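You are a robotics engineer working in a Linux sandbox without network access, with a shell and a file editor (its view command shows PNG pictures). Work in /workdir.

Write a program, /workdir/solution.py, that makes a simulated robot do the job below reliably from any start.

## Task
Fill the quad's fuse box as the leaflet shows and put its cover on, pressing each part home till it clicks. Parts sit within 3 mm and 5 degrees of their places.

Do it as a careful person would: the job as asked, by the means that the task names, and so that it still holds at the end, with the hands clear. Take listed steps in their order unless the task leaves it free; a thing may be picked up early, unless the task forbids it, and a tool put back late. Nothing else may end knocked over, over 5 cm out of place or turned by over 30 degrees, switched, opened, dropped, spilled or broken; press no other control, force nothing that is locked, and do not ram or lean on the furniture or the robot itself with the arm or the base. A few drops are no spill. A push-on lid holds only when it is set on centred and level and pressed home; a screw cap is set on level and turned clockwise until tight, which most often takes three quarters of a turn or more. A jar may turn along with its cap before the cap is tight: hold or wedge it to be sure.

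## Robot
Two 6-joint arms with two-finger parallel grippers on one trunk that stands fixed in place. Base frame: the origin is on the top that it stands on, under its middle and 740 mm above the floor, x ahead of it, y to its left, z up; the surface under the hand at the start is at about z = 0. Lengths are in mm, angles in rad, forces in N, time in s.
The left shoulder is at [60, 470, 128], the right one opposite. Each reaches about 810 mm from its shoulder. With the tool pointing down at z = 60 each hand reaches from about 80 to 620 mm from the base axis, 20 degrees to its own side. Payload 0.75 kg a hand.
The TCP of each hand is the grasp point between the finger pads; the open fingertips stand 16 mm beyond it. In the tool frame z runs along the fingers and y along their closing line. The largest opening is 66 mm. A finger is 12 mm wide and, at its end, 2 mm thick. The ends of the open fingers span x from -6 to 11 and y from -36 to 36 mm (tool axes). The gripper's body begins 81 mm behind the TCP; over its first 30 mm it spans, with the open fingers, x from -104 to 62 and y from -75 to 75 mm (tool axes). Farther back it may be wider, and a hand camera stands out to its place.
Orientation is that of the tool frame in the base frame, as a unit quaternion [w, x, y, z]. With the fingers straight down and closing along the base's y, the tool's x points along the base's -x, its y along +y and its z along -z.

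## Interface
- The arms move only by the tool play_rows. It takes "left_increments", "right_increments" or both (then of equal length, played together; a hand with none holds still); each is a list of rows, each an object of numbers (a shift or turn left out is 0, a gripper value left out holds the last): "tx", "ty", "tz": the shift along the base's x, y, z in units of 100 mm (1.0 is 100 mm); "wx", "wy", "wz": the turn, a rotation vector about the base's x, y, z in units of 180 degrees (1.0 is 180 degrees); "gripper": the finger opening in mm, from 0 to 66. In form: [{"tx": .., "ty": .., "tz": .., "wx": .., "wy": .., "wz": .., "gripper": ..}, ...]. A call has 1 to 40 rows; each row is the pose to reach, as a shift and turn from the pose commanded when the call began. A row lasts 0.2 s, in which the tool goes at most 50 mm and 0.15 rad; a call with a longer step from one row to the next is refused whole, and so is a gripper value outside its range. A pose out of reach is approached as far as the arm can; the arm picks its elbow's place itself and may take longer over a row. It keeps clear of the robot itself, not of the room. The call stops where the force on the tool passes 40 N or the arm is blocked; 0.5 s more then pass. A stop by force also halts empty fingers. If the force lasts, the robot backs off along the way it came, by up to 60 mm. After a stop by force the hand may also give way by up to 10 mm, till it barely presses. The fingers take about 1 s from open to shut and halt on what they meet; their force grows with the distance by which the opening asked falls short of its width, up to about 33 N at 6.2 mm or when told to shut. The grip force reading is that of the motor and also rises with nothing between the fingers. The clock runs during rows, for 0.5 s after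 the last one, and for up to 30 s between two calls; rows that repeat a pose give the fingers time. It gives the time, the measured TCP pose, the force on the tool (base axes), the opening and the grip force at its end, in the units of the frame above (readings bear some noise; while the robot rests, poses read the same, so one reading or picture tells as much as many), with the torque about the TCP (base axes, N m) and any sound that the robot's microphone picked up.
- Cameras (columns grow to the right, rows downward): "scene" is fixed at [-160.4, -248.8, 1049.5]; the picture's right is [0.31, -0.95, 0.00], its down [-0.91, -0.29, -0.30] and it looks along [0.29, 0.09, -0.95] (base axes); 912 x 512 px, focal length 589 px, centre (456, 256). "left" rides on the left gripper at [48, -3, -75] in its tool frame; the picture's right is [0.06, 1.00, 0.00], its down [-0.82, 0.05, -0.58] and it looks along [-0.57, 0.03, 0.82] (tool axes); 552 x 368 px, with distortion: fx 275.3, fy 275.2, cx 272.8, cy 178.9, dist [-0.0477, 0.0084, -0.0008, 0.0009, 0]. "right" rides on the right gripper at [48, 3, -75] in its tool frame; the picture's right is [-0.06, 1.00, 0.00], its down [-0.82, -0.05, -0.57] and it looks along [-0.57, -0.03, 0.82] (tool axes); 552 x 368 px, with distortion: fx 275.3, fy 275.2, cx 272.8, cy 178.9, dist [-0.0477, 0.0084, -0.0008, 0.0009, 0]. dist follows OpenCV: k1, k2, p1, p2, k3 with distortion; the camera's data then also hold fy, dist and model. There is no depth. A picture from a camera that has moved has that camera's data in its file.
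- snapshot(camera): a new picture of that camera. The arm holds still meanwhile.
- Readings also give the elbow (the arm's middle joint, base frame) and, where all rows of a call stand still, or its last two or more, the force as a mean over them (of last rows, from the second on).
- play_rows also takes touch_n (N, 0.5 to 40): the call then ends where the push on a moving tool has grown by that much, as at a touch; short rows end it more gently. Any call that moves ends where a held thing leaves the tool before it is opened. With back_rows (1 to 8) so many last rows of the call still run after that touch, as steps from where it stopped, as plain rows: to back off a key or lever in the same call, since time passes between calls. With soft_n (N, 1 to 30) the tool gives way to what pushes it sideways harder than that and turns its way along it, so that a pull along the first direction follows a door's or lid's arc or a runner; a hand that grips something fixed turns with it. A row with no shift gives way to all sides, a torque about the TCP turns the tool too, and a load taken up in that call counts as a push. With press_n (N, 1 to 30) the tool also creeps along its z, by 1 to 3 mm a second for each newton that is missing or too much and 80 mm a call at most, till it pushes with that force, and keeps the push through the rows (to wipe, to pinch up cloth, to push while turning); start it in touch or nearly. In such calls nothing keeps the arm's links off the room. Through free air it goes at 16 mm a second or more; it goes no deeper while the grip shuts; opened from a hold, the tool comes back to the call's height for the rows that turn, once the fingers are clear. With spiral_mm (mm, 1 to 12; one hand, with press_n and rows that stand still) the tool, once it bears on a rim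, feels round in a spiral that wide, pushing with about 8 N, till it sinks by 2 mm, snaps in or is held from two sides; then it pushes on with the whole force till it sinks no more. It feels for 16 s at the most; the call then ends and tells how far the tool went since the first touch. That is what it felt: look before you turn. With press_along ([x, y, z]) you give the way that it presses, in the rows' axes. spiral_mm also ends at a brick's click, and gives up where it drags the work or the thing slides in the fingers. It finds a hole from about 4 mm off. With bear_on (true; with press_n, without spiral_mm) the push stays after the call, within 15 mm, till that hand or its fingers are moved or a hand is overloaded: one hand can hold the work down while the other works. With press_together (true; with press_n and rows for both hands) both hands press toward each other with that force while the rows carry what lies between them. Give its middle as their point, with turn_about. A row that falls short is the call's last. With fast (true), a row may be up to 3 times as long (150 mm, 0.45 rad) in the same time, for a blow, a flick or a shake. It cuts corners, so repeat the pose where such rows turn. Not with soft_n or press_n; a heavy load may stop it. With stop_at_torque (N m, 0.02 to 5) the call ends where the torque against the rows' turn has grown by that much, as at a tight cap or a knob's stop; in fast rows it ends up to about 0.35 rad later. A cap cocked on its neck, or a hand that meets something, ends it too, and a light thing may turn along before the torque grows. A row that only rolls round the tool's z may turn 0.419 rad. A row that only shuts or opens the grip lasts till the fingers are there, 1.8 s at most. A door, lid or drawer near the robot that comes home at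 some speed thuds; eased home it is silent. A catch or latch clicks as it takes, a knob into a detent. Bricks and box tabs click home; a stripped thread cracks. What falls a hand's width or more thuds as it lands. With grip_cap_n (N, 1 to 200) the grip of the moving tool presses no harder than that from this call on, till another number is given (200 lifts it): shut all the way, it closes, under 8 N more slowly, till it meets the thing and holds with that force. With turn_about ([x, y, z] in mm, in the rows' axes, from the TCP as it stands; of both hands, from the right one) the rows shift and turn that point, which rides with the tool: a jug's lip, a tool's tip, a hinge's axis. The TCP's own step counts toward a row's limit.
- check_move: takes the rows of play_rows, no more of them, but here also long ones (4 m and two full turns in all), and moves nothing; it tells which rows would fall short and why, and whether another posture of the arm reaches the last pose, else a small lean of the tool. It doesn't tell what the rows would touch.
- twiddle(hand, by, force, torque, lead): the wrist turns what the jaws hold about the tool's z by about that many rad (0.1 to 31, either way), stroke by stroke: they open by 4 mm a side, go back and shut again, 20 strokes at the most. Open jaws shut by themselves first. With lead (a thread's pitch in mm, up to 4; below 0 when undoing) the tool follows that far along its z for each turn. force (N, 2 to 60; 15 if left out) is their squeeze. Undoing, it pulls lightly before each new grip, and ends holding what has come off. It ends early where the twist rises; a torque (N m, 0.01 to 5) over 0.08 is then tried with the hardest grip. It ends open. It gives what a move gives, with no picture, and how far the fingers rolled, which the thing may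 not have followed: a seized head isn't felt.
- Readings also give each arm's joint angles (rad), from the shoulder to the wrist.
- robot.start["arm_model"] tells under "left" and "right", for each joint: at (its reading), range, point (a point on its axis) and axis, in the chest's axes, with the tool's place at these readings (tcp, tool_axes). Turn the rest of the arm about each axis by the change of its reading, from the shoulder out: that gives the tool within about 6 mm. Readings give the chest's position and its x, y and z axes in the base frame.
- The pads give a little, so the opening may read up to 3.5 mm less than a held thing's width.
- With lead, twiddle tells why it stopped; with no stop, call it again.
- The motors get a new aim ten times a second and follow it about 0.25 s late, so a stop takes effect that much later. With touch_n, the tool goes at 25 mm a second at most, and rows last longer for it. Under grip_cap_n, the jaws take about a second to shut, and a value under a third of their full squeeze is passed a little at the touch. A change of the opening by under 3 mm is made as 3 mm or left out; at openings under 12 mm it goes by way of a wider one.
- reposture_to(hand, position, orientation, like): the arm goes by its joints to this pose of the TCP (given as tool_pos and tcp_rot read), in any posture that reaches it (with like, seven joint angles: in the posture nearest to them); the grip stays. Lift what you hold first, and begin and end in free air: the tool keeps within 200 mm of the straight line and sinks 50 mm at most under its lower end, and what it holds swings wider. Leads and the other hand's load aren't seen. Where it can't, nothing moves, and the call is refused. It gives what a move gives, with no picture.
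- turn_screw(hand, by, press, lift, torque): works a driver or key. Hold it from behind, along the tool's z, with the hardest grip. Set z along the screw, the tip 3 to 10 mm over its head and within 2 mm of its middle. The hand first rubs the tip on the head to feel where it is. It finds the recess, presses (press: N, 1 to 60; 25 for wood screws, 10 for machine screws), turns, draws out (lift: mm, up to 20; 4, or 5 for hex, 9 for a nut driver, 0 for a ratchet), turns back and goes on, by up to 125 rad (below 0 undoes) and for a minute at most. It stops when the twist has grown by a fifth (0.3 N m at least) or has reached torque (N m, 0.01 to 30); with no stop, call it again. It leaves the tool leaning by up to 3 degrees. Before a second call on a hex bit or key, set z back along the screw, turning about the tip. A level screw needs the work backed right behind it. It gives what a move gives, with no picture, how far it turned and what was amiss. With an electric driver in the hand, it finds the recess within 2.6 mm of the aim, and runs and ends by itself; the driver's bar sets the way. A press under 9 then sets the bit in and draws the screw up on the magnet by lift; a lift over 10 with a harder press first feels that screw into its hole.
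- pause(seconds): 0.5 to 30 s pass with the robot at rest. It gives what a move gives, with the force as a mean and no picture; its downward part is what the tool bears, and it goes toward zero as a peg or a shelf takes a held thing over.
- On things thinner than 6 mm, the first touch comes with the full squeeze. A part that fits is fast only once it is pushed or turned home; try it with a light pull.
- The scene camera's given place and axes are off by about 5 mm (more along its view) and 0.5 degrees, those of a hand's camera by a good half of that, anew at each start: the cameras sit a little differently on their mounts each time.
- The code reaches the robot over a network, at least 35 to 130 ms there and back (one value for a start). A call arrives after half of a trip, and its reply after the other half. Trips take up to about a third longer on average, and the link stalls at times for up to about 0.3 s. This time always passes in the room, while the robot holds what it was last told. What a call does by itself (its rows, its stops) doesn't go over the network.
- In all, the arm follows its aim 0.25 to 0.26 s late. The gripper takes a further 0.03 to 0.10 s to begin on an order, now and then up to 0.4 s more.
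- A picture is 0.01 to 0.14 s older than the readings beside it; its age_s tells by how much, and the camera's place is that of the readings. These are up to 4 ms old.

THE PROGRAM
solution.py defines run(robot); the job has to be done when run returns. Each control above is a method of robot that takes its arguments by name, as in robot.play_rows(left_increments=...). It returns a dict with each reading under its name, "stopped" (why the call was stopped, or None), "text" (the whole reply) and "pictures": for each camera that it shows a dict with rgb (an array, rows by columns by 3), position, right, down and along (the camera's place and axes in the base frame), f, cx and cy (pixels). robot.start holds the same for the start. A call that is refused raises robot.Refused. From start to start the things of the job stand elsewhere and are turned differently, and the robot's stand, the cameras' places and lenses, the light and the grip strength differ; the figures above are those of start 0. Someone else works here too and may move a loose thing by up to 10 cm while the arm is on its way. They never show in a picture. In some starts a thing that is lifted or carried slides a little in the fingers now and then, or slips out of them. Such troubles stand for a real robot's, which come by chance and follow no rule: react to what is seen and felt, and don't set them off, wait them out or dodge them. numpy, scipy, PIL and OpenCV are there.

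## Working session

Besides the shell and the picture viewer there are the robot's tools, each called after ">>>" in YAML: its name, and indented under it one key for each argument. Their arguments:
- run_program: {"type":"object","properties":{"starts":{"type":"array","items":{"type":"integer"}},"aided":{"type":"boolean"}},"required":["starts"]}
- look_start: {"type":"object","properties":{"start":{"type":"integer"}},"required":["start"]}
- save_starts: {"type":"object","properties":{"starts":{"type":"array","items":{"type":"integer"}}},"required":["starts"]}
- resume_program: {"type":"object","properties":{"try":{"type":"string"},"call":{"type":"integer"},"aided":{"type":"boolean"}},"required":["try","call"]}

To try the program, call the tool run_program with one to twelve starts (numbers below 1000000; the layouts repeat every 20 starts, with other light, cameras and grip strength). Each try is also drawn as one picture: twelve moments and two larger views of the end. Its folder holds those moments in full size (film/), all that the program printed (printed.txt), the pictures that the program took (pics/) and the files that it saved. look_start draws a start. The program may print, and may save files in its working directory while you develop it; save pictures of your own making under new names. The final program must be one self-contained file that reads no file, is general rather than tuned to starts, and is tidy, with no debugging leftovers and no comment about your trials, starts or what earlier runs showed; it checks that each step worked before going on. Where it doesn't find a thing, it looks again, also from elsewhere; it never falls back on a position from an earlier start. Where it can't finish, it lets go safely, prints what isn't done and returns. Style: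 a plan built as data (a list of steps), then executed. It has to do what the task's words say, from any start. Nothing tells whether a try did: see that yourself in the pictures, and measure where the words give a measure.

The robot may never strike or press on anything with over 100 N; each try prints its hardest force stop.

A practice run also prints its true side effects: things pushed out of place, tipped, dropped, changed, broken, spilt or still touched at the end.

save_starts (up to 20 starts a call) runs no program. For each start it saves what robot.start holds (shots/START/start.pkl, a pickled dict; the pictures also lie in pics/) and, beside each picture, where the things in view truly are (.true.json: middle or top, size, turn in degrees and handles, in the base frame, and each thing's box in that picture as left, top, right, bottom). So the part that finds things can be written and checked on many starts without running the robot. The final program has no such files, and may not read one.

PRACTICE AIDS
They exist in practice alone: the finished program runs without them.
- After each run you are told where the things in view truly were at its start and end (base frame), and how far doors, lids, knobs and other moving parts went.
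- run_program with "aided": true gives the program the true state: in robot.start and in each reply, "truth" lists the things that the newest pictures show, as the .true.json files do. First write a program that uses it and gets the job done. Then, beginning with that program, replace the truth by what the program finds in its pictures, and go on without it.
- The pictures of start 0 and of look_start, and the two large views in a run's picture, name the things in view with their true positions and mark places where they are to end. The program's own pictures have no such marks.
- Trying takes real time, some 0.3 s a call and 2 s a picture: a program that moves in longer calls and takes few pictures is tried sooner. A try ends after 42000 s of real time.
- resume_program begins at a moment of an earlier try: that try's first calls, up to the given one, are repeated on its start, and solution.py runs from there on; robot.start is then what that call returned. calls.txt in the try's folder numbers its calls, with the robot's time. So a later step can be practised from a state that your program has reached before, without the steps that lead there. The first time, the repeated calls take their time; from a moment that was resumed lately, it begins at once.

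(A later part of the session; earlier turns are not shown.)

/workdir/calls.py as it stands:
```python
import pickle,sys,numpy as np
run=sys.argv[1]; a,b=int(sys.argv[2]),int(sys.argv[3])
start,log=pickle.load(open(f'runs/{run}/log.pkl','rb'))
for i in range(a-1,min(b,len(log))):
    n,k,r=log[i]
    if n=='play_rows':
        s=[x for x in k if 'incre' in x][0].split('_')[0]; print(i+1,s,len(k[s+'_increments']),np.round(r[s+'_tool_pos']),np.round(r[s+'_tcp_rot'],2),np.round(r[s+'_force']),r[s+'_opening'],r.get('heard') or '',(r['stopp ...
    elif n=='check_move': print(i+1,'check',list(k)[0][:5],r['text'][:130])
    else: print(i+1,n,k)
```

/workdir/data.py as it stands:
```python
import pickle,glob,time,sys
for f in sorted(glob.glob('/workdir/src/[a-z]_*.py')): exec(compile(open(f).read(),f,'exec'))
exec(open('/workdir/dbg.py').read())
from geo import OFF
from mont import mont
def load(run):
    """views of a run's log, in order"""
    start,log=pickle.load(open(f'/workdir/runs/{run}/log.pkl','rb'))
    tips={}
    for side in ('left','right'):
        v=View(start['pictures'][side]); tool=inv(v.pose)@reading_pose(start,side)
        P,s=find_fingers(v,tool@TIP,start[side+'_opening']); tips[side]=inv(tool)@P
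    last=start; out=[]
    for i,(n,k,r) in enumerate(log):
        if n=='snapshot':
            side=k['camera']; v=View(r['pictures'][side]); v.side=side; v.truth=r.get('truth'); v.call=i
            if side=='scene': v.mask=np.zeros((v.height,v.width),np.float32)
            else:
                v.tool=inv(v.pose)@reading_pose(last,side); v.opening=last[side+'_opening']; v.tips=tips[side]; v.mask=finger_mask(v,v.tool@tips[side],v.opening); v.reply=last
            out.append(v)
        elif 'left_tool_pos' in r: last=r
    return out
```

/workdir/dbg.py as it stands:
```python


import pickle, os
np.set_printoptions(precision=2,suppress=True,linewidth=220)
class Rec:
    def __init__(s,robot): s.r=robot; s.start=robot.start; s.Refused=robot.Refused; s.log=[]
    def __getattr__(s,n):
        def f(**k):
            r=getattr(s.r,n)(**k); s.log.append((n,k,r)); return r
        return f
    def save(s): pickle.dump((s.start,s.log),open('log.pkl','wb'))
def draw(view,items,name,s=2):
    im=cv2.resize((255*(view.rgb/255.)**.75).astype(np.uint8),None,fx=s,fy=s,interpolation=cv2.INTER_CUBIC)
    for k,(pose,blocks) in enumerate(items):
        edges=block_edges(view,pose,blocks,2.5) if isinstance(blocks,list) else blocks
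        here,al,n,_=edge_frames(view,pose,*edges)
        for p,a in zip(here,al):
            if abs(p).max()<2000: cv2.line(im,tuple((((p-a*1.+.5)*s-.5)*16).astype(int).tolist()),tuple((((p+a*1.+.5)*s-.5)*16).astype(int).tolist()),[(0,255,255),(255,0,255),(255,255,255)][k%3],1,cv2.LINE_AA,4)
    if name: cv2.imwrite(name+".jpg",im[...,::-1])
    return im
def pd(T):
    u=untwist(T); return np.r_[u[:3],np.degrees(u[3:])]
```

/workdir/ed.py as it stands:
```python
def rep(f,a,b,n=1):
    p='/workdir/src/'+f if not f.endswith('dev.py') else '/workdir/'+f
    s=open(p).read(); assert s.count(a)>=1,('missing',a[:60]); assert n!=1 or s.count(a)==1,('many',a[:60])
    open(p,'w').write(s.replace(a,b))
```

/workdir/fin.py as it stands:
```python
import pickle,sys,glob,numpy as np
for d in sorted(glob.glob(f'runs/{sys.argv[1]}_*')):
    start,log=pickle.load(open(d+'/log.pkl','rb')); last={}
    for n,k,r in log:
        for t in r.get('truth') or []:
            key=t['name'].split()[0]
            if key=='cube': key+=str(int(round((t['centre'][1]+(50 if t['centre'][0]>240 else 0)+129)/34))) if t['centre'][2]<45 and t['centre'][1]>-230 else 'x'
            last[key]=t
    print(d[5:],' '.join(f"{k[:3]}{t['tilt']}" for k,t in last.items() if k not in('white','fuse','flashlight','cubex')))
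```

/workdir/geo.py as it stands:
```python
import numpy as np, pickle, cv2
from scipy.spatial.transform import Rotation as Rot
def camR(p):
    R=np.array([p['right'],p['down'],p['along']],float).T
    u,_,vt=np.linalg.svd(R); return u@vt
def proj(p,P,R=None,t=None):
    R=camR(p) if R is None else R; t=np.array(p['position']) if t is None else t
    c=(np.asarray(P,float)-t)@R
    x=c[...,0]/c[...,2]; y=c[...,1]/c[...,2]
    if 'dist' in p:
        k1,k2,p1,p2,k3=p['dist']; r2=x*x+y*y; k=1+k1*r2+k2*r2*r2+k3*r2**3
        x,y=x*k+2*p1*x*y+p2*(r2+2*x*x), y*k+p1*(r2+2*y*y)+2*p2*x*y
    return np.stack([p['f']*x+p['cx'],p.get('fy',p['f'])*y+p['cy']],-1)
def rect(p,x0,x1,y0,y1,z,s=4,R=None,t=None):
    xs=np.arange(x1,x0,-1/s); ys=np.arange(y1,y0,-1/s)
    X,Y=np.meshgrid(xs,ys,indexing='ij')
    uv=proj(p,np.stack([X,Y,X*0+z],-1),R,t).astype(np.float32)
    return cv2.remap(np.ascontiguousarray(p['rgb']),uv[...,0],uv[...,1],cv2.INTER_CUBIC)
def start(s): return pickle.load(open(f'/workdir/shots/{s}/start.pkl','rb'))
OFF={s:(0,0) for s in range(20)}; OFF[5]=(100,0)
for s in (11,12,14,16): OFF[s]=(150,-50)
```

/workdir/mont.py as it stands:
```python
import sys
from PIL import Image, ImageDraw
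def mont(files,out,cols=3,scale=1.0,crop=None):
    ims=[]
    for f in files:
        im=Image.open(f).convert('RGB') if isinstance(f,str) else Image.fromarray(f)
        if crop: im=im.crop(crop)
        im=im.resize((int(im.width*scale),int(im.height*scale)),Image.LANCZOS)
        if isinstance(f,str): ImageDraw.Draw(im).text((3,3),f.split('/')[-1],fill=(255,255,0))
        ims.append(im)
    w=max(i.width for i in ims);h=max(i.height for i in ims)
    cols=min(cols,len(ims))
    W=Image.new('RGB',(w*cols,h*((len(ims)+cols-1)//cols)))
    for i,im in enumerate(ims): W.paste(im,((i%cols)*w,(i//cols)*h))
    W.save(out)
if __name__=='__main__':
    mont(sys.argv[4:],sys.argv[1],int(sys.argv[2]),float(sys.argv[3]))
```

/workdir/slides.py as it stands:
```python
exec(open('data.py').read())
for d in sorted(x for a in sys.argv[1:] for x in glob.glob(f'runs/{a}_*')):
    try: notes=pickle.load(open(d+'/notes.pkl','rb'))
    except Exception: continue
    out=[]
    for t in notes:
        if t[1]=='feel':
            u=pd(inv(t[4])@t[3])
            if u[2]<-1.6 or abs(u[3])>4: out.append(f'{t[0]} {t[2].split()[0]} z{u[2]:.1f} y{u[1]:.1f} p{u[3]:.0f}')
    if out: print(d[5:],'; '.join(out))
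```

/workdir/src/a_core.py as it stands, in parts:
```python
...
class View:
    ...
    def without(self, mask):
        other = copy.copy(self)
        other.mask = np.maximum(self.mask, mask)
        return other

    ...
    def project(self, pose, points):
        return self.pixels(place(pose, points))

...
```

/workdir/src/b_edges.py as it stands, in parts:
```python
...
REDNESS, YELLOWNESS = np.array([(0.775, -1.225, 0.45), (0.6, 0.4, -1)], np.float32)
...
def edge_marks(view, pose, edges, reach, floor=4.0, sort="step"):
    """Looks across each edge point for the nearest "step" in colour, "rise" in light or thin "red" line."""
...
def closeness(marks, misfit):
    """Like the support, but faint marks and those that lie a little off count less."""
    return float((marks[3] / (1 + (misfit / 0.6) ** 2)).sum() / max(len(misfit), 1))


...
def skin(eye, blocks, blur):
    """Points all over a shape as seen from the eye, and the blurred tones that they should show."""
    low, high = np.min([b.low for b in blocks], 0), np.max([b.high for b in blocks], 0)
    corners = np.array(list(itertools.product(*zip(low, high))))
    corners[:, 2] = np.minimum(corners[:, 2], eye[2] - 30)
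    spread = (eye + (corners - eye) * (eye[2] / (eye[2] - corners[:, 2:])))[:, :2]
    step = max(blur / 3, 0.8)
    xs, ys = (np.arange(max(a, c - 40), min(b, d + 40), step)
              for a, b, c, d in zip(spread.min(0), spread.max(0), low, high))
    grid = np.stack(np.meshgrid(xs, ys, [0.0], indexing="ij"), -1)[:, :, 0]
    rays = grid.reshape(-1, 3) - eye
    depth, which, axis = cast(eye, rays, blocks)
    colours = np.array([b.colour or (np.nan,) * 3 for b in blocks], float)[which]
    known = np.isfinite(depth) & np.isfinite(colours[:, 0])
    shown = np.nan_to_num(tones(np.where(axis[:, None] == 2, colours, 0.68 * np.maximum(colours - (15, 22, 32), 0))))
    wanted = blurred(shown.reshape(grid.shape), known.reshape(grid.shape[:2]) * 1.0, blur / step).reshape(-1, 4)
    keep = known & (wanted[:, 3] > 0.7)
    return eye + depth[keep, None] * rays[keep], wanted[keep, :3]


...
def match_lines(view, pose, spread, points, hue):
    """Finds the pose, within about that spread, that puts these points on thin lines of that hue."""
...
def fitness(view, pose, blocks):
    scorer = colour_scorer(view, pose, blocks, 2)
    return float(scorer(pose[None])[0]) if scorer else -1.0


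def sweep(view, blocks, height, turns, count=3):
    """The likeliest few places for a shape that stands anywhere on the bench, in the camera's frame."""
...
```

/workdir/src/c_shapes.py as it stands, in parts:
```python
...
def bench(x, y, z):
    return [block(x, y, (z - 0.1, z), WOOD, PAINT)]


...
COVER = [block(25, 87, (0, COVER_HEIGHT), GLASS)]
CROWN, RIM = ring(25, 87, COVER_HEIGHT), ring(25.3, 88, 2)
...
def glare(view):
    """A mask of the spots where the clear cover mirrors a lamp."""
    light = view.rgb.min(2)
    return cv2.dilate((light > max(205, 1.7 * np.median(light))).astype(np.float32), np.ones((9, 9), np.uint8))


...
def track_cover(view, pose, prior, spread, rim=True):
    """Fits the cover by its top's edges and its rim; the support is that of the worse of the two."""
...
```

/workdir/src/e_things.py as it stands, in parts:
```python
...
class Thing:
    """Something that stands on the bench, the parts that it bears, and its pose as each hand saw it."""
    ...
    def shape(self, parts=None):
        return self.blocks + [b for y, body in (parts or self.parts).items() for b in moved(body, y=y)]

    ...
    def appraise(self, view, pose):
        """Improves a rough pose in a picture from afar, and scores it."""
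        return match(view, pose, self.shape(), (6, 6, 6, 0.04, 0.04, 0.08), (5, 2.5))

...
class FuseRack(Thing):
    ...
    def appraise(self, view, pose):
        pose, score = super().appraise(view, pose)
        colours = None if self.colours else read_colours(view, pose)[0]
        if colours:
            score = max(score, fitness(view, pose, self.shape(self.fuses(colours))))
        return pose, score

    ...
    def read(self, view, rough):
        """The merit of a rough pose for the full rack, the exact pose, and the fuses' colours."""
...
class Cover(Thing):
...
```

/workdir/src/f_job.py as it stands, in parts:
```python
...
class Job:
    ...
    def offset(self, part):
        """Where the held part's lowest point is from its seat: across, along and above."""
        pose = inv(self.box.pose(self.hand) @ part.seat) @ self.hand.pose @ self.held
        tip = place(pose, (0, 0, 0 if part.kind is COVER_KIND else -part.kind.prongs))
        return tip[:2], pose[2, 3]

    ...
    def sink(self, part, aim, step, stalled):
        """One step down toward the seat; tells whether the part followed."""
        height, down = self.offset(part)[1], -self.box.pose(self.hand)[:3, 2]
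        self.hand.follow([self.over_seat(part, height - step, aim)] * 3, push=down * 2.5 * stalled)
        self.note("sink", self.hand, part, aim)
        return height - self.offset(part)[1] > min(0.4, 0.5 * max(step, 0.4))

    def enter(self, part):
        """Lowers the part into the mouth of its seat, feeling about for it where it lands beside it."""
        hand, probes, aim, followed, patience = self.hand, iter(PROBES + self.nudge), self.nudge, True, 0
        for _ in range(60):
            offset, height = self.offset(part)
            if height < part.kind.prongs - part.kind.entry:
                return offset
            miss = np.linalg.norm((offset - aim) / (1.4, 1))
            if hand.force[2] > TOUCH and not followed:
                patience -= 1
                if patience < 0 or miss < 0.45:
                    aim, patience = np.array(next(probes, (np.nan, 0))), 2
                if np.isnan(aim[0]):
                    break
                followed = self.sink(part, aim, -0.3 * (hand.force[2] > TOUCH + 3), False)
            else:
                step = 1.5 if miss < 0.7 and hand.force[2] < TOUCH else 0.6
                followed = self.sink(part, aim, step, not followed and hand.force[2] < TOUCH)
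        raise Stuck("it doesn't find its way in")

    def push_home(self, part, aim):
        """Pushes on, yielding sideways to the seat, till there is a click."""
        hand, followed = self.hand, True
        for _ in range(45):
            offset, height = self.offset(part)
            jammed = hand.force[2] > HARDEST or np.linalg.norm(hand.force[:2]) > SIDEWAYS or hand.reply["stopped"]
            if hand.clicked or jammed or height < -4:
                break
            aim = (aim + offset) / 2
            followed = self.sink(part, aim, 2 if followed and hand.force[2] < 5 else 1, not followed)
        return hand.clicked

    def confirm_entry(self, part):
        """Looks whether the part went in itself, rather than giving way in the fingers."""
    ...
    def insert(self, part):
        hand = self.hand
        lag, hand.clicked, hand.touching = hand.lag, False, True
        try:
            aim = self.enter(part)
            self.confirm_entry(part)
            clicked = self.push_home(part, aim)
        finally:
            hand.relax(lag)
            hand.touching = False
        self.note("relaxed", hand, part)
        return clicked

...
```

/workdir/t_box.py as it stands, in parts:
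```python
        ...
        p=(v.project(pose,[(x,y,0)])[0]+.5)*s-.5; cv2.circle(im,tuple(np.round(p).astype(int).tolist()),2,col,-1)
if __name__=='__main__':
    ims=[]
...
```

```bash
cd /workdir && python fin.py 019; python slides.py 019; head -20 runs/019_start29/notes.txt | cut -c1-150; for s in 54 45; do echo == $s; grep -E "survey cover|see cover|fault" runs/019_start$s/notes.txt | cut -c1-150; done; python - <<'E'
exec(open('/workdir/data.py').read())
V=load('019_start29'); print([(v.call+1,v.side) for v in V])
mont([v.rgb.astype(np.uint8) for v in V if v.side=='right']+[V[0].rgb[80:448,360:].astype(np.uint8)],'v/a.jpg',3,1)
E
```

```text
019_start29 yel0 gre0 ora0 red0 blu0 cle0
019_start31 yel0 gre1 ora0 red0 blu1 cle0 cub5 cub0
019_start32 yel1 gre0 ora0 red0 blu1 cle0 cub1 cub0
019_start45 yel1 gre1 ora0 red0 blu0 cle0 cub2 cub1
019_start54 yel0 gre0 ora0 red0 blu1 cle0 cub1 cub0
019_start56 yel0 gre0 ora0 red0 blu0 cle0 cub1 cub0
019_start32 49 yellow z-1.8 y0.7 p1; 221 orange z-1.9 y-0.0 p-1
019_start45 368 lamps z-3.3 y-0.6 p-2
019_start56 227 orange z-2.1 y1.6 p0
3 survey fuse box None None [(0.91, 113, -86), (0.67, 112, -86)]
3 survey fuse rack None None [(0.92, 117, 170), (0.66, 116, 54), (0.71, 116, 132)]
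3 survey relay rack None None [(0.84, 85, -289)]
3 survey cover None None [(0.68, 207, -314), (0.71, 221, -337)]
5 survey cover left (220, 250, 15) [(0.55, 428, -75), (0.6, 460, -74), (0.6, 467, -86)]
8 survey cover right (220, 250, 15) [(0.87, 252, -316), (0.76, 234, -366)]
11 survey cover left (220, 50, 0) [(0.84, 250, -333), (0.82, 252, -310), (0.58, 356, -161)]
14 survey cover right (220, 50, 0) [(0.65, 480, 527), (0.57, 423, 572)]
17 survey cover left (300, 450, 15) [(0.56, 434, -45)]
20 survey cover right (300, 450, 15) [(0.84, 256, -355), (0.83, 256, -361), (0.83, 254, -349)]
23 survey cover left (380, 250, 15) [(0.58, 439, -83)]
26 survey cover right (380, 250, 15) [(0.77, 254, -334), (0.75, 258, -329)]
29 survey cover left (380, 50, 0) [(0.85, 249, -329), (0.83, 257, -303), (0.86, 244, -355)]
32 survey cover right (380, 50, 0) [(0.64, 467, 515)]
32 fault the cover is nowhere to be seen
32 survey cover None None [(0.68, 207, -314), (0.71, 221, -337)]
32 survey cover left (220, 250, 15) [(0.55, 428, -75), (0.6, 460, -74), (0.6, 467, -86)]
32 survey cover right (220, 250, 15) [(0.87, 252, -316), (0.76, 234, -366)]
32 survey cover left (220, 50, 0) [(0.84, 250, -333), (0.82, 252, -310), (0.58, 356, -161)]
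32 survey cover right (220, 50, 0) [(0.65, 480, 527), (0.57, 423, 572)]
== 54
3 survey cover None None [(0.55, 259, -519)]
5 survey cover left (220, 250, 15) []
8 survey cover right (220, 250, 15) [(0.8, 45, -96)]
413 see cover m -1.00 w 18 sl 0/0 [ 2.6 -1.2 1.1 1.9 -3.6 0.3]
413 fault the cover isn't where it was seen
417 survey cover None None [(0.56, 263, -521)]
419 survey cover left (220, 50, 0) [(0.81, 315, -422), (0.77, 312, -392), (0.79, 319, -448)]
427 see cover m 1.00 w 18 sl 0/0 [ 10.3 -13.1 -6. -2.2 0.1 5.2]
430 see cover m 0.98 w 4 sl 0/0 [-0. 3.5 1.5 -0. -0.1 0.4]
432 see cover m 0.99 w 4 sl 0/0 [ 0.1 2. 0.3 -0.2 -0.1 0.1]
== 45
5 survey cover None None [(0.63, 283, -341), (0.68, 429, -124)]
5 survey cover left (220, 250, 15) [(0.58, 421, -93), (0.66, 465, -83)]
405 see cover m -1.00 w 18 sl 0/0 [-1.1 0.9 0.5 -3.4 1.5 -0.3]
405 fault the cover isn't where it was seen
409 survey cover None None [(0.62, 276, -336), (0.68, 429, -118)]
411 survey cover left (380, 50, 0) []
414 survey cover right (380, 50, 0) []
416 survey cover right (380, 250, 15) [(0.74, 261, -375), (0.55, 226, -346)]
423 see cover m 0.95 w 18 sl 0/0 [ 5.7 9.9 -11.3 -3.4 2.9 5.6]
426 see cover m 0.97 w 4 sl 0/0 [ 2.4 3.2 5. -0.2 -0.9 0.3]
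428 see cover m 0.93 w 4 sl 0/0 [ 0.8 -0.3 1.8 0.3 -0.4 0.2]
[(3, 'scene'), (5, 'left'), (8, 'right'), (11, 'left'), (14, 'right'), (17, 'left'), (20, 'right'), (23, 'left'), (26, 'right'), (29, 'left'), (32, 'right'), (33, 'scene')]
```

View /workdir/v/a.jpg

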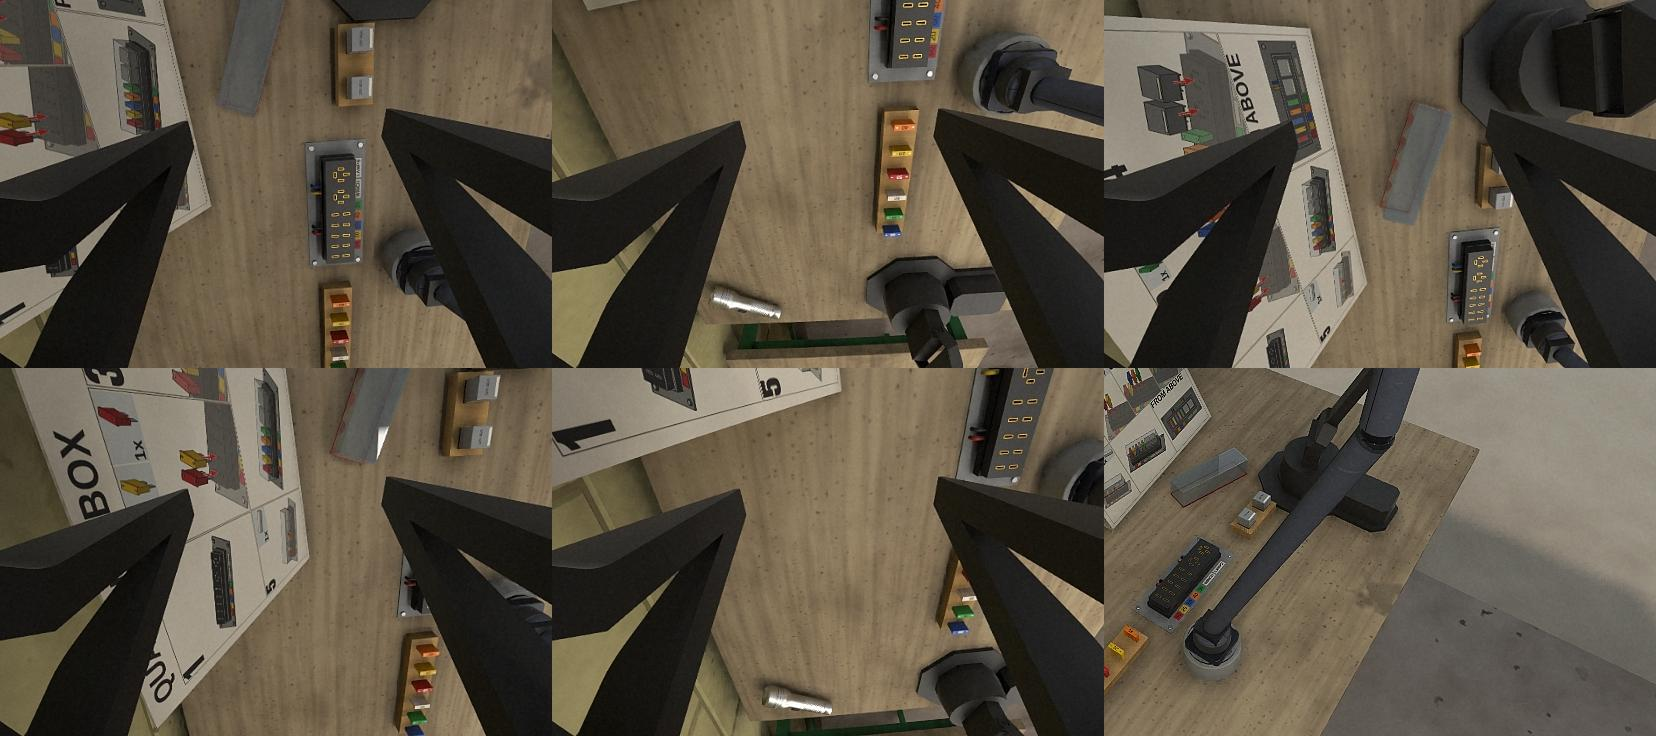

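```bash
cd /workdir && cat > t_cov.py <<'E'
exec(open('data.py').read())
from multiprocessing import Pool
def survey_views(run):
    notes=open(f'runs/{run}/notes.txt').read().split('\n'); ns={int(l.split()[0]) for l in notes if ' survey ' in l}
    start,log=pickle.load(open(f'runs/{run}/log.pkl','rb')); t=[t for t in start['truth'] if 'cover' in t['name']]
    if not t: t=[t for n,k,r in log for t in r.get('truth') or [] if 'cover' in t['name']]
    for v in load(run):
        if v.side=='scene' and v.call<450 and v.call+1 in ns or v.side!='scene' and v.pose[2,3]>330 and v.call<min(450,max(ns)): yield v,t[0]
def rimscore(view,pose):
    v=view.without(glare(view)); a=edge_marks(v,pose,RIM,2,0.6,'red'); b=edge_marks(v,pose,CROWN,2,1.8)
    mis=lambda m: ((v.project(pose,m[0])-m[1])*m[2]).sum(1)
    return closeness(a,mis(a)/1.5),closeness(b,mis(b)/1.5),len(a[0])
def one(run):
    out=[]; c=Cover("cover", COVER + bench(40, 102, 0), 0)
    for v,t in survey_views(run):
        for pose in sweep(v,c.shape(),0,c.turns):
            pose,score=Thing.appraise(c,v,pose)
            if score<0.45: continue
            rough=match_lines(v,pose,(5,18,8,0.04,0.03,0.06),RIM[0],REDNESS)
            fine,share=track_cover(v,rough,rough,(4,8,8,.04,.04,.04))
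            w=v.pose@fine; w0=v.pose@pose
            out.append((run,v.call+1,v.side,np.linalg.norm(w0[:2,3]-t['centre'][:2]),np.linalg.norm(w[:2,3]-t['centre'][:2]),score,fitness(v,fine,c.shape()),share,*rimscore(v,fine)))
    return out
if __name__=='__main__':
    runs=[r.split('/')[-1] for r in sorted(glob.glob('runs/01[6789]*'))]
    with Pool(2) as p: R=[x for r in p.map(one,runs) for x in r]
    pickle.dump(R,open('v/cov.pkl','wb'))
    for side in ('scene','hand'):
        for name,f in (('true',lambda x:x[3]<60),('false',lambda x:x[3]>=60)):
            a=np.array([x[3:] for x in R if f(x) and (x[2]=='scene')==(side=='scene')]); print(side,name,len(a)); print(np.percentile(a,[0,10,50,90,100],0))
E
OMP_NUM_THREADS=1 python t_cov.py; awk '/feel winch/{f=1} f&&/lifted|feel|see|hover|relaxed|sink/' runs/019_start31/notes.txt | awk '/relaxed/{print;exit}1' | cut -c1-130
```

```text
314 feel winch relay s 0.85 [1.1 1.3 0.6 0.5 0.4 0.2] 27.0
314 lifted [ -26.8 -147.8] h 44.4 [0.3 0.8 0.9] [-0. -1. -4.] ([253.0, -328.0, 88.0], 0, -90.0)
318 feel winch relay s 0.71 S [ 1. 1.2 0.8 0.6 0.5 -0. ] 27.0
318 see fuse box m 2.48 w 2.5 sl 5/5 [ 0.8 0.5 1.8 0. -0.1 0. ]
318 hover [-0.4 -7.8] h 60.8 [ 0.1 0.4 -0.5] [1. 0. 2.] ([278.0, -187.0, 102.0], 1, -91.0)
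320 feel winch relay s 0.72 S [1.1 1.2 0.8 0.6 0.4 0. ] 27.0
320 see fuse box m 2.60 w 2.5 sl 3/3 [-0.5 0.4 1. -0.5 -0.7 0.1]
320 hover [ 0. -5.9] h 43.5 [0.3 0.5 0.1] [1. 0. 1.] ([278.0, -185.0, 85.0], 1, -90.0)
322 feel winch relay s 0.75 S [1.1 1.2 0.7 0.4 0.5 0.1] 27.0
322 see fuse box m 2.56 w 1 sl 2/2 [-0.6 0.8 -0.2 0.2 0.4 0.2]
322 hover [ 0.9 -1.4] h 25.0 [-0.4 -0.2 -0.4] [0. 1. 2.] ([279.0, -181.0, 66.0], 1, -91.0)
324 feel winch relay s 0.73 S [1.1 1.1 0.9 0.6 0.5 0.1] 27.0
324 see fuse box m 2.49 w 1 sl 1/1 [-0. 0.5 -0.2 0.3 0.2 0. ]
324 hover [-0.4 -0.8] h 16.3 [-0.5 -0.4 0.2] [1. 0. 2.] ([278.0, -180.0, 57.0], 1, -90.0)
325 sink [0. 0.] [-0.2 -0.3] h 14.8 [ 0.2 -0. -0. ] [0. 1. 2.] ([278.0, -180.0, 55.0], 0, -90.0)
326 sink [0. 0.] [-1. -0.5] h 12.6 [-0.2 0.1 0.1] [-2. -2. -0.] ([277.0, -180.0, 53.0], 1, -90.0)
327 sink [0. 0.] [-0.4 -0.1] h 11.6 [-0.2 0.2 0. ] [-3. -3. -0.] ([278.0, -180.0, 52.0], 1, -90.0)
328 sink [0. 0.] [1.7 0.7] h 11.0 [ 0.3 -0. -0.3] [0. 1. 1.] ([280.0, -179.0, 51.0], 0, -91.0)
329 sink [0. 0.] [ 0.6 -0.2] h 10.6 [ 0.1 -0. -0. ] [ 2. -0. 7.] ([279.0, -180.0, 51.0], 1, -90.0)
330 sink [0. 0.] [ 0.7 -0.2] h 10.5 [-0. -0.1 -0.1] [ 2. -2. 13.] ([279.0, -180.0, 51.0], 1, -90.0)
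331 sink [0. 0.] [0.3 0.1] h 10.5 [-0. -0.1 0.2] [ 3. -1. 9.] ([279.0, -179.0, 51.0], 1, -90.0)
332 sink [0. 1.] [-1.3 0.6] h 9.2 [-0.2 0.3 -0.2] [-0. -2. 0.] ([277.0, -179.0, 50.0], 1, -90.0)
333 sink [0. 1.] [-0.9 0.9] h 8.8 [-0. 0.2 -0.1] [0. 0. 2.] ([278.0, -179.0, 49.0], 1, -90.0)
334 sink [0. 1.] [-0.7 1.1] h 7.5 [ 0.2 -0.1 0.3] [-2. 2. 5.] ([278.0, -179.0, 48.0], 1, -90.0)
335 sink [0. 1.] [-0.6 1. ] h 7.1 [ 0.1 0. -0.3] [-6. -4. 5.] ([278.0, -179.0, 48.0], 1, -91.0)
336 sink [0. 1.] [-0.5 1.3] h 6.5 [-0. -0.1 -0.1] [-7. -5. 6.] ([278.0, -179.0, 47.0], 1, -90.0)
337 feel winch relay s 0.71 S [1. 1. 0.9 0.3 0.7 0.1] 27.0
338 sink [-0.5 1.3] [-0.7 1. ] h 5.6 [-0.2 0. 0.2] [-5. -4. 10.] ([278.0, -179.0, 46.0], 1, -90.0)
339 sink [-0.6 1.2] [-0.7 1.1] h 4.7 [-0.1 0.1 0.2] [-6. -4. 16.] ([278.0, -179.0, 45.0], 1, -90.0)
340 sink [-0.7 1.1] [-0.7 1.5] h 4.0 [ 0.1 -0.1 -0.2] [-6. -4. 16.] ([278.0, -178.0, 45.0], 2, -90.0)
341 sink [-0.7 1.3] [-0.7 1.5] h 4.0 [ 0.1 -0.1 -0.2] [-8. -7. 12.] ([278.0, -178.0, 45.0], 2, -91.0)
342 sink [-0.7 1.4] [-0.6 1.6] h 3.9 [ 0.1 -0.1 -0.2] [-8. -7. 13.] ([278.0, -178.0, 45.0], 2, -90.0)
343 sink [-0.6 1.5] [-0.8 2. ] h 3.6 [0.3 0.2 0.3] [-9. -8. 16.] ([278.0, -178.0, 44.0], 3, -90.0)
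344 sink [-0.7 1.8] [-0.7 2.3] h 3.7 [-0.2 -0.3 0.2] [-7. -8. 18.] ([278.0, -178.0, 44.0], 4, -90.0)
345 sink [-0.7 2. ] [-0.7 2.5] h 3.5 [ 0.1 -0.1 0.1] [-5. -4. 21.] ([278.0, -178.0, 44.0], 4, -90.0)
346 sink [-0.7 2.3] [-0.7 2.7] h 3.0 [ 0.3 0.1 -0.2] [-6. -4. 23.] ([278.0, -178.0, 44.0], 4, -91.0)
347 sink [-0.7 2.5] [-0.6 2.4] h 0.5 [-0.1 0.2 -0.2] [-8. -7. 19.] snap ([278.0, -178.0, 41.0], 5, -91.0)
348 relaxed [-0.6 2.5] h 0.5 [-0. 0.3 -0.1] [ 0. 1. -6.] ([278.0, -178.0, 41.0], 5, -91.0)multiprocessing.pool.RemoteTraceback: 
"""
Traceback (most recent call last):
  File "/workdir/t_cov.py", line 22, in one
    out.append((run,v.call+1,v.side,np.linalg.norm(w0[:2,3]-t['centre'][:2]),np.linalg.norm(w[:2,3]-t['centre'][:2]),score,fitness(v,fine,c.shape()),share,*rimscore(v,fine)))
                                                                                                                           ~~~~~~~^^^^^^^^^^^^^^^^^^
  File "/workdir/src/b_edges.py", line 261, in fitness
    scorer = colour_scorer(view, pose, blocks, 2)
  File "/workdir/src/b_edges.py", line 225, in colour_scorer
    points, wanted = skin(inv(pose)[:3, 3], blocks, blur)
                     ~~~~^^^^^^^^^^^^^^^^^^^^^^^^^^^^^^^^
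  File "/workdir/src/b_edges.py", line 164, in skin
    wanted = blurred(shown.reshape(grid.shape), known.reshape(grid.shape[:2]) * 1.0, blur / step).reshape(-1, 4)
             ~~~~~~~^^^^^^^^^^^^^^^^^^^^^^^^^^^^^^^^^^^^^^^^^^^^^^^^^^^^^^^^^^^^^^^^^^^^^^^^^^^^^
  File "/workdir/src/b_edges.py", line 144, in blurred
    both = cv2.GaussianBlur(np.dstack([values * weight[..., None], weight]).astype(np.float32), (0, 0), sigma)
cv2.error: OpenCV(4.12.0) /io/opencv/modules/imgproc/src/smooth.dispatch.cpp:618: error: (-215:Assertion failed) !_src.empty() in function 'GaussianBlur'

"""

The above exception was the direct cause of the following exception:

Traceback (most recent call last):
  File "/workdir/t_cov.py", line 26, in <module>
    with Pool(2) as p: R=[x for r in p.map(one,runs) for x in r]
                                     ~~~~~^^^^^^^^^^
cv2.error: OpenCV(4.12.0) /io/opencv/modules/imgproc/src/smooth.dispatch.cpp:618: error: (-215:Assertion failed) !_src.empty() in function 'GaussianBlur'
```

```bash
cd /workdir && python - <<'E'
from ed import rep
rep('b_edges.py','''    grid = np.stack(np.meshgrid(xs, ys, [0.0], indexing="ij"), -1)[:, :, 0]
''','''    if eye[2] < 10 or min(len(xs), len(ys)) < 2:
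        return np.zeros((2, 0, 3))
    grid = np.stack(np.meshgrid(xs, ys, [0.0], indexing="ij"), -1)[:, :, 0]
''')
rep('f_job.py','''                return offset
            miss''','''                return (aim + offset) / 2
            miss''')
rep('f_job.py','''        """Pushes on, yielding sideways to the seat, till there is a click."""''','''        """Pushes on till there is a click, yielding a little to the seat but not so far as to tip the part."""''')
rep('f_job.py','''            aim = (aim + offset) / 2
            followed = self.sink(part, aim, 2 if''','''            given = np.clip((offset - aim) / 2, (-1, -0.2), (1, 0.2))
            followed = self.sink(part, aim + given, 2 if''')
rep('f_job.py','''            aim = self.enter(part)
            self.confirm_entry(part)
            clicked = self.push_home(part, aim)
''','''            slack = self.enter(part) - self.offset(part)[0]
            self.confirm_entry(part)
            clicked = self.push_home(part, self.offset(part)[0] + slack)
''')
E
OMP_NUM_THREADS=1 python t_cov.py
```

```text
scene true 42
[[  1.22   2.5    0.54  -0.1    0.26   0.2    0.45  52.  ]
 [  6.73   7.38   0.58  -0.     0.59   0.4    0.63 116.3 ]
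 [ 10.77  13.28   0.76   0.74   0.86   0.73   0.94 160.  ]
 [ 35.1   46.84   0.85   0.81   0.99   0.88   0.97 160.  ]
 [ 42.46  59.02   0.85   0.81   1.     0.9    0.98 160.  ]]
scene false 50
[[ 68.96  62.16   0.45  -0.29   0.     0.     0.15  46.  ]
 [ 84.47  73.53   0.48  -0.11   0.16   0.05   0.21  57.9 ]
 [213.96 190.37   0.58   0.21   0.37   0.2    0.42 160.  ]
 [499.78 517.75   0.68   0.51   0.5    0.35   0.56 160.  ]
 [756.77 772.95   0.7    0.62   0.58   0.41   0.61 160.  ]]
hand true 139
[[  2.68   5.42   0.5   -0.1    0.     0.     0.04   0.  ]
 [ 10.39   9.05   0.62   0.54   0.58   0.48   0.58  46.  ]
 [ 23.5   23.67   0.78   0.7    0.85   0.72   0.89  96.  ]
 [ 48.62  45.07   0.87   0.82   0.97   0.86   0.96 160.  ]
 [ 59.85  74.06   0.91   0.9    1.     0.99   0.99 160.  ]]
hand false 139
[[ 62.41  23.27   0.45  -1.     0.     0.     0.     0.  ]
 [ 85.13  73.59   0.48  -0.01   0.22   0.13   0.27  37.8 ]
 [338.81 356.12   0.54   0.25   0.45   0.26   0.55 113.  ]
 [882.32 896.14   0.72   0.56   0.65   0.59   0.8  160.  ]
 [973.95 981.27   0.82   0.65   1.     0.98   0.97 160.  ]]
```

```bash
cd /workdir && python - <<'E'
import pickle,numpy as np
np.set_printoptions(precision=2,suppress=True,linewidth=200)
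R=pickle.load(open('v/cov.pkl','rb'))
sc=lambda x:(x[6]+x[8]+x[9])/3*min(1,(x[10]/100)**.5)
F=sorted([x for x in R if x[4]>=75],key=lambda x:-sc(x))
for x in F[:12]: print(*x[:3],np.array(x[3:]),round(sc(x),2))
best={}
for x in R:
    if x[4]<75: best[x[:3]]=max(best.get(x[:3],x),x,key=sc)
for side in ('scene','left','right'):
    print(side,np.sort([sc(x) for k,x in best.items() if k[2]==side]))
    print(np.array([int(x[4]) for x in sorted([x for k,x in best.items() if k[2]==side],key=sc)]))
E
```

```text
016_start21 294 right [973.95 981.27   0.48   0.01   0.96   0.77   0.96 114.  ] 0.58
018_start26 5 left [227.25 222.07   0.6    0.58   0.47   0.27   0.83 148.  ] 0.56
016_start21 222 left [285.18 279.93   0.53   0.58   0.6    0.32   0.75 148.  ] 0.55
017_start26 5 left [224.57 220.98   0.59   0.58   0.43   0.27   0.76 127.  ] 0.54
016_start21 5 left [279.7  277.37   0.55   0.56   0.5    0.27   0.72 132.  ] 0.52
016_start21 291 left [277.86 272.75   0.61   0.62   0.61   0.34   0.59 128.  ] 0.52
016_start21 250 left [316.16 297.76   0.66   0.58   0.55   0.26   0.7  121.  ] 0.51
017_start22 5 left [278.03 271.84   0.53   0.5    0.52   0.31   0.73 146.  ] 0.51
017_start21 5 left [275.64 282.21   0.61   0.55   0.45   0.26   0.71 160.  ] 0.51
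016_start21 250 left [304.83 286.88   0.64   0.51   0.61   0.29   0.72  99.  ] 0.5
016_start21 250 left [306.07 287.91   0.68   0.51   0.61   0.28   0.72  99.  ] 0.5
019_start45 5 left [301.86 327.65   0.56   0.63   0.6    0.25   0.61 106.  ] 0.5
scene [0.2  0.2  0.25 0.29 0.3  0.31 0.4  0.6  0.6  0.6  0.75 0.77 0.79 0.8  0.8  0.8  0.8  0.8  0.81 0.81 0.81 0.81 0.82 0.82 0.82 0.82 0.82 0.82 0.82 0.82 0.84 0.88]
[56 59 49 62 68 49 33  6 18 11 24 18  6 30  7  8 18  7 10 14 13  8  8  2  7 10 23 21 13 11  8 13]
left [0.2  0.29 0.36 0.4  0.41 0.46 0.48 0.49 0.5  0.53 0.53 0.53 0.54 0.55 0.55 0.55 0.55 0.56 0.58 0.59 0.59 0.59 0.61 0.61 0.62 0.68 0.7  0.75 0.77 0.78 0.79 0.8  0.8  0.8  0.81 0.82]
[69 23 31 51 33 34 45 45 38 45 35 23 38 53 34 23 45 13 30 36 35 38 35 40  8 20 17 12 22 35 35 34 22  9  8 13]
right [0.52 0.54 0.59 0.61 0.62 0.62 0.62 0.64 0.67 0.68 0.69 0.69 0.69 0.69 0.7  0.7  0.7  0.71 0.73 0.75 0.79 0.79 0.8  0.81 0.82 0.83 0.84 0.85 0.88]
[ 5 11 19 24 19 44 25 22 22 13 11 23 22  7  7 17 17 12 13 30 17 18 24 15 24  9 36 23 23]
```

```bash
cd /workdir && python calls.py 019_start31 346 353; cat > solution.py <<'E'
def run(robot):
    def tr(tag):
        r=robot.snapshot(camera='right'); print(tag,[(t['centre'],t['tilt'],t['yaw'],t['foot_top_z']) for t in r['truth'] if 'relay' in t['name'] and t['centre'][1]>-250])
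    def mv(n=2,**k):
        kw={a:k.pop(a) for a in ('touch_n',) if a in k}
        r=robot.play_rows(right_increments=[{a:(b if a=='gripper' else b*(i+1)/n) for a,b in k.items()} for i in range(n)],**kw); print(r['right_tool_pos'],r['right_force'],r.get('heard'),r['stopped'])
    tr('start')
    mv(gripper=42); tr('open'); mv(tz=.35); mv(gripper=0); mv(4,tz=-.15)
    for i in range(6): mv(tz=-.03); tr('push')
    mv(tz=.4); tr('end')
E
```

```text
346 right 3 [ 279. -178.   59.] [-0.09  0.7  -0.7  -0.07] [-6. -4. 24.] 27.0  
347 right 3 [ 279. -178.   56.] [-0.08  0.7  -0.7  -0.07] [-9. -8. 18.] 27.0 snap 
348 right 2 [ 279. -178.   56.] [-0.08  0.7  -0.7  -0.07] [ 0.  1. -6.] 27.0  
349 right 1 [ 279. -178.   56.] [-0.08  0.7  -0.7  -0.07] [ 1. -0. -1.] 42.0  
350 right 4 [ 278. -179.   65.] [ 0.08 -0.7   0.7   0.07] [-1.  0. -2.] 42.0  
351 right 6 [ 278. -178.  110.] [ 0.08 -0.7   0.7   0.07] [-0. -0. -2.] 42.0  
352 check right every row is in reach
353 right 5 [ 280. -244.  146.] [-0.09  0.7  -0.7  -0.08] [ 2.  3. -0.] 66.0  
```

>>> resume_program:
  try: "019_start31"
  call: 348
  aided: true

```text
start 31: the program ran to its end; ended at 495 s after 20 calls; force stops 0; side effects: none; picture: runs/020_start31/film.png
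truly, at the start (base frame, mm): yellow maxi fuse middle [278.0, 50.0, 23.0], turned -90.0 degrees; green maxi fuse middle [278.0, 170.0, 23.0], turned -90.0 degrees; orange maxi fuse middle [278.0, 10.0, 23.0], turned -90.0 degrees; red maxi fuse middle [278.0, 90.0, 23.0], turned -90.0 degrees; blue maxi fuse middle [278.0, 210.0, 23.0], turned -90.0 degrees; cube relay middle [253.0, -331.0, 26.0], turned -90.0 degrees; cube relay middle [253.0, -389.0, 26.0], turned -90.0 degrees; clear fuse cover middle [335.0, -393.0, 23.0], turned -84.0 degrees; white maxi fuse middle [278.0, 130.0, 23.0], turned -90.0 degrees; fuse box leaflet middle [559.0, -379.0, 133.0], turned -106.0 degrees
truly, at the end (base frame, mm): yellow maxi fuse middle [278.0, -97.0, 38.0], turned -90.0 degrees; green maxi fuse middle [277.0, -151.0, 38.0], turned -90.0 degrees; orange maxi fuse middle [277.0, -133.0, 38.0], turned -90.0 degrees; red maxi fuse middle [278.0, -79.0, 38.0], turned -90.0 degrees; blue maxi fuse middle [278.0, -115.0, 38.0], turned -90.0 degrees; cube relay middle [278.0, -178.0, 41.0], turned -91.0 degrees; cube relay middle [253.0, -389.0, 26.0], turned -90.0 degrees; clear fuse cover middle [335.0, -393.0, 23.0], turned -84.0 degrees; white maxi fuse middle [278.0, 130.0, 23.0], turned -90.0 degrees; fuse box leaflet middle [559.0, -379.0, 133.0], turned -106.0 degrees
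start [([278.0, -178.0, 41.0], 5, -91.0, [22.0, 60.0])]
[278.7, -177.8, 56.2] [0.4, 1.0, 0.0] None None
open [([278.0, -178.0, 41.0], 5, -91.0, [22.0, 60.0])]
[276.2, -180.9, 81.4] [-0.6, -1.5, -2.9] None None
[276.4, -180.2, 83.3] [0.5, -0.5, -1.2] None None
[279.6, -176.7, 81.4] [0.9, 1.2, 1.9] None None
[280.2, -176.0, 79.3] [0.6, 0.8, 1.8] None None
push [([278.0, -178.0, 41.0], 5, -91.0, [22.0, 60.0])]
[280.2, -176.0, 76.6] [0.2, 0.0, 2.9] None None
push [([278.0, -178.0, 41.0], 5, -91.0, [22.0, 60.0])]
[280.1, -176.0, 75.2] [-0.9, -0.7, 7.6] None None
push [([278.0, -178.0, 41.0], 5, -91.0, [22.0, 60.0])]
[280.6, -175.2, 75.1] [-1.9, -3.9, 17.9] None None
push [([278.0, -178.0, 41.0], 5, -91.0, [22.0, 60.0])]
[280.5, -175.2, 75.1] [-5.1, -9.0, 25.1] None None
push [([278.0, -178.0, 41.0], 5, -91.0, [22.0, 60.0])]
[280.5, -175.1, 75.1] [-7.7, -11.2, 31.9] None None
push [([278.0, -178.0, 41.0], 5, -91.0, [22.0, 60.0])]
[276.7, -179.8, 88.2] [-0.4, -0.1, -2.3] None None
end [([278.0, -178.0, 41.0], 4, -91.0, [22.0, 60.0])]
```

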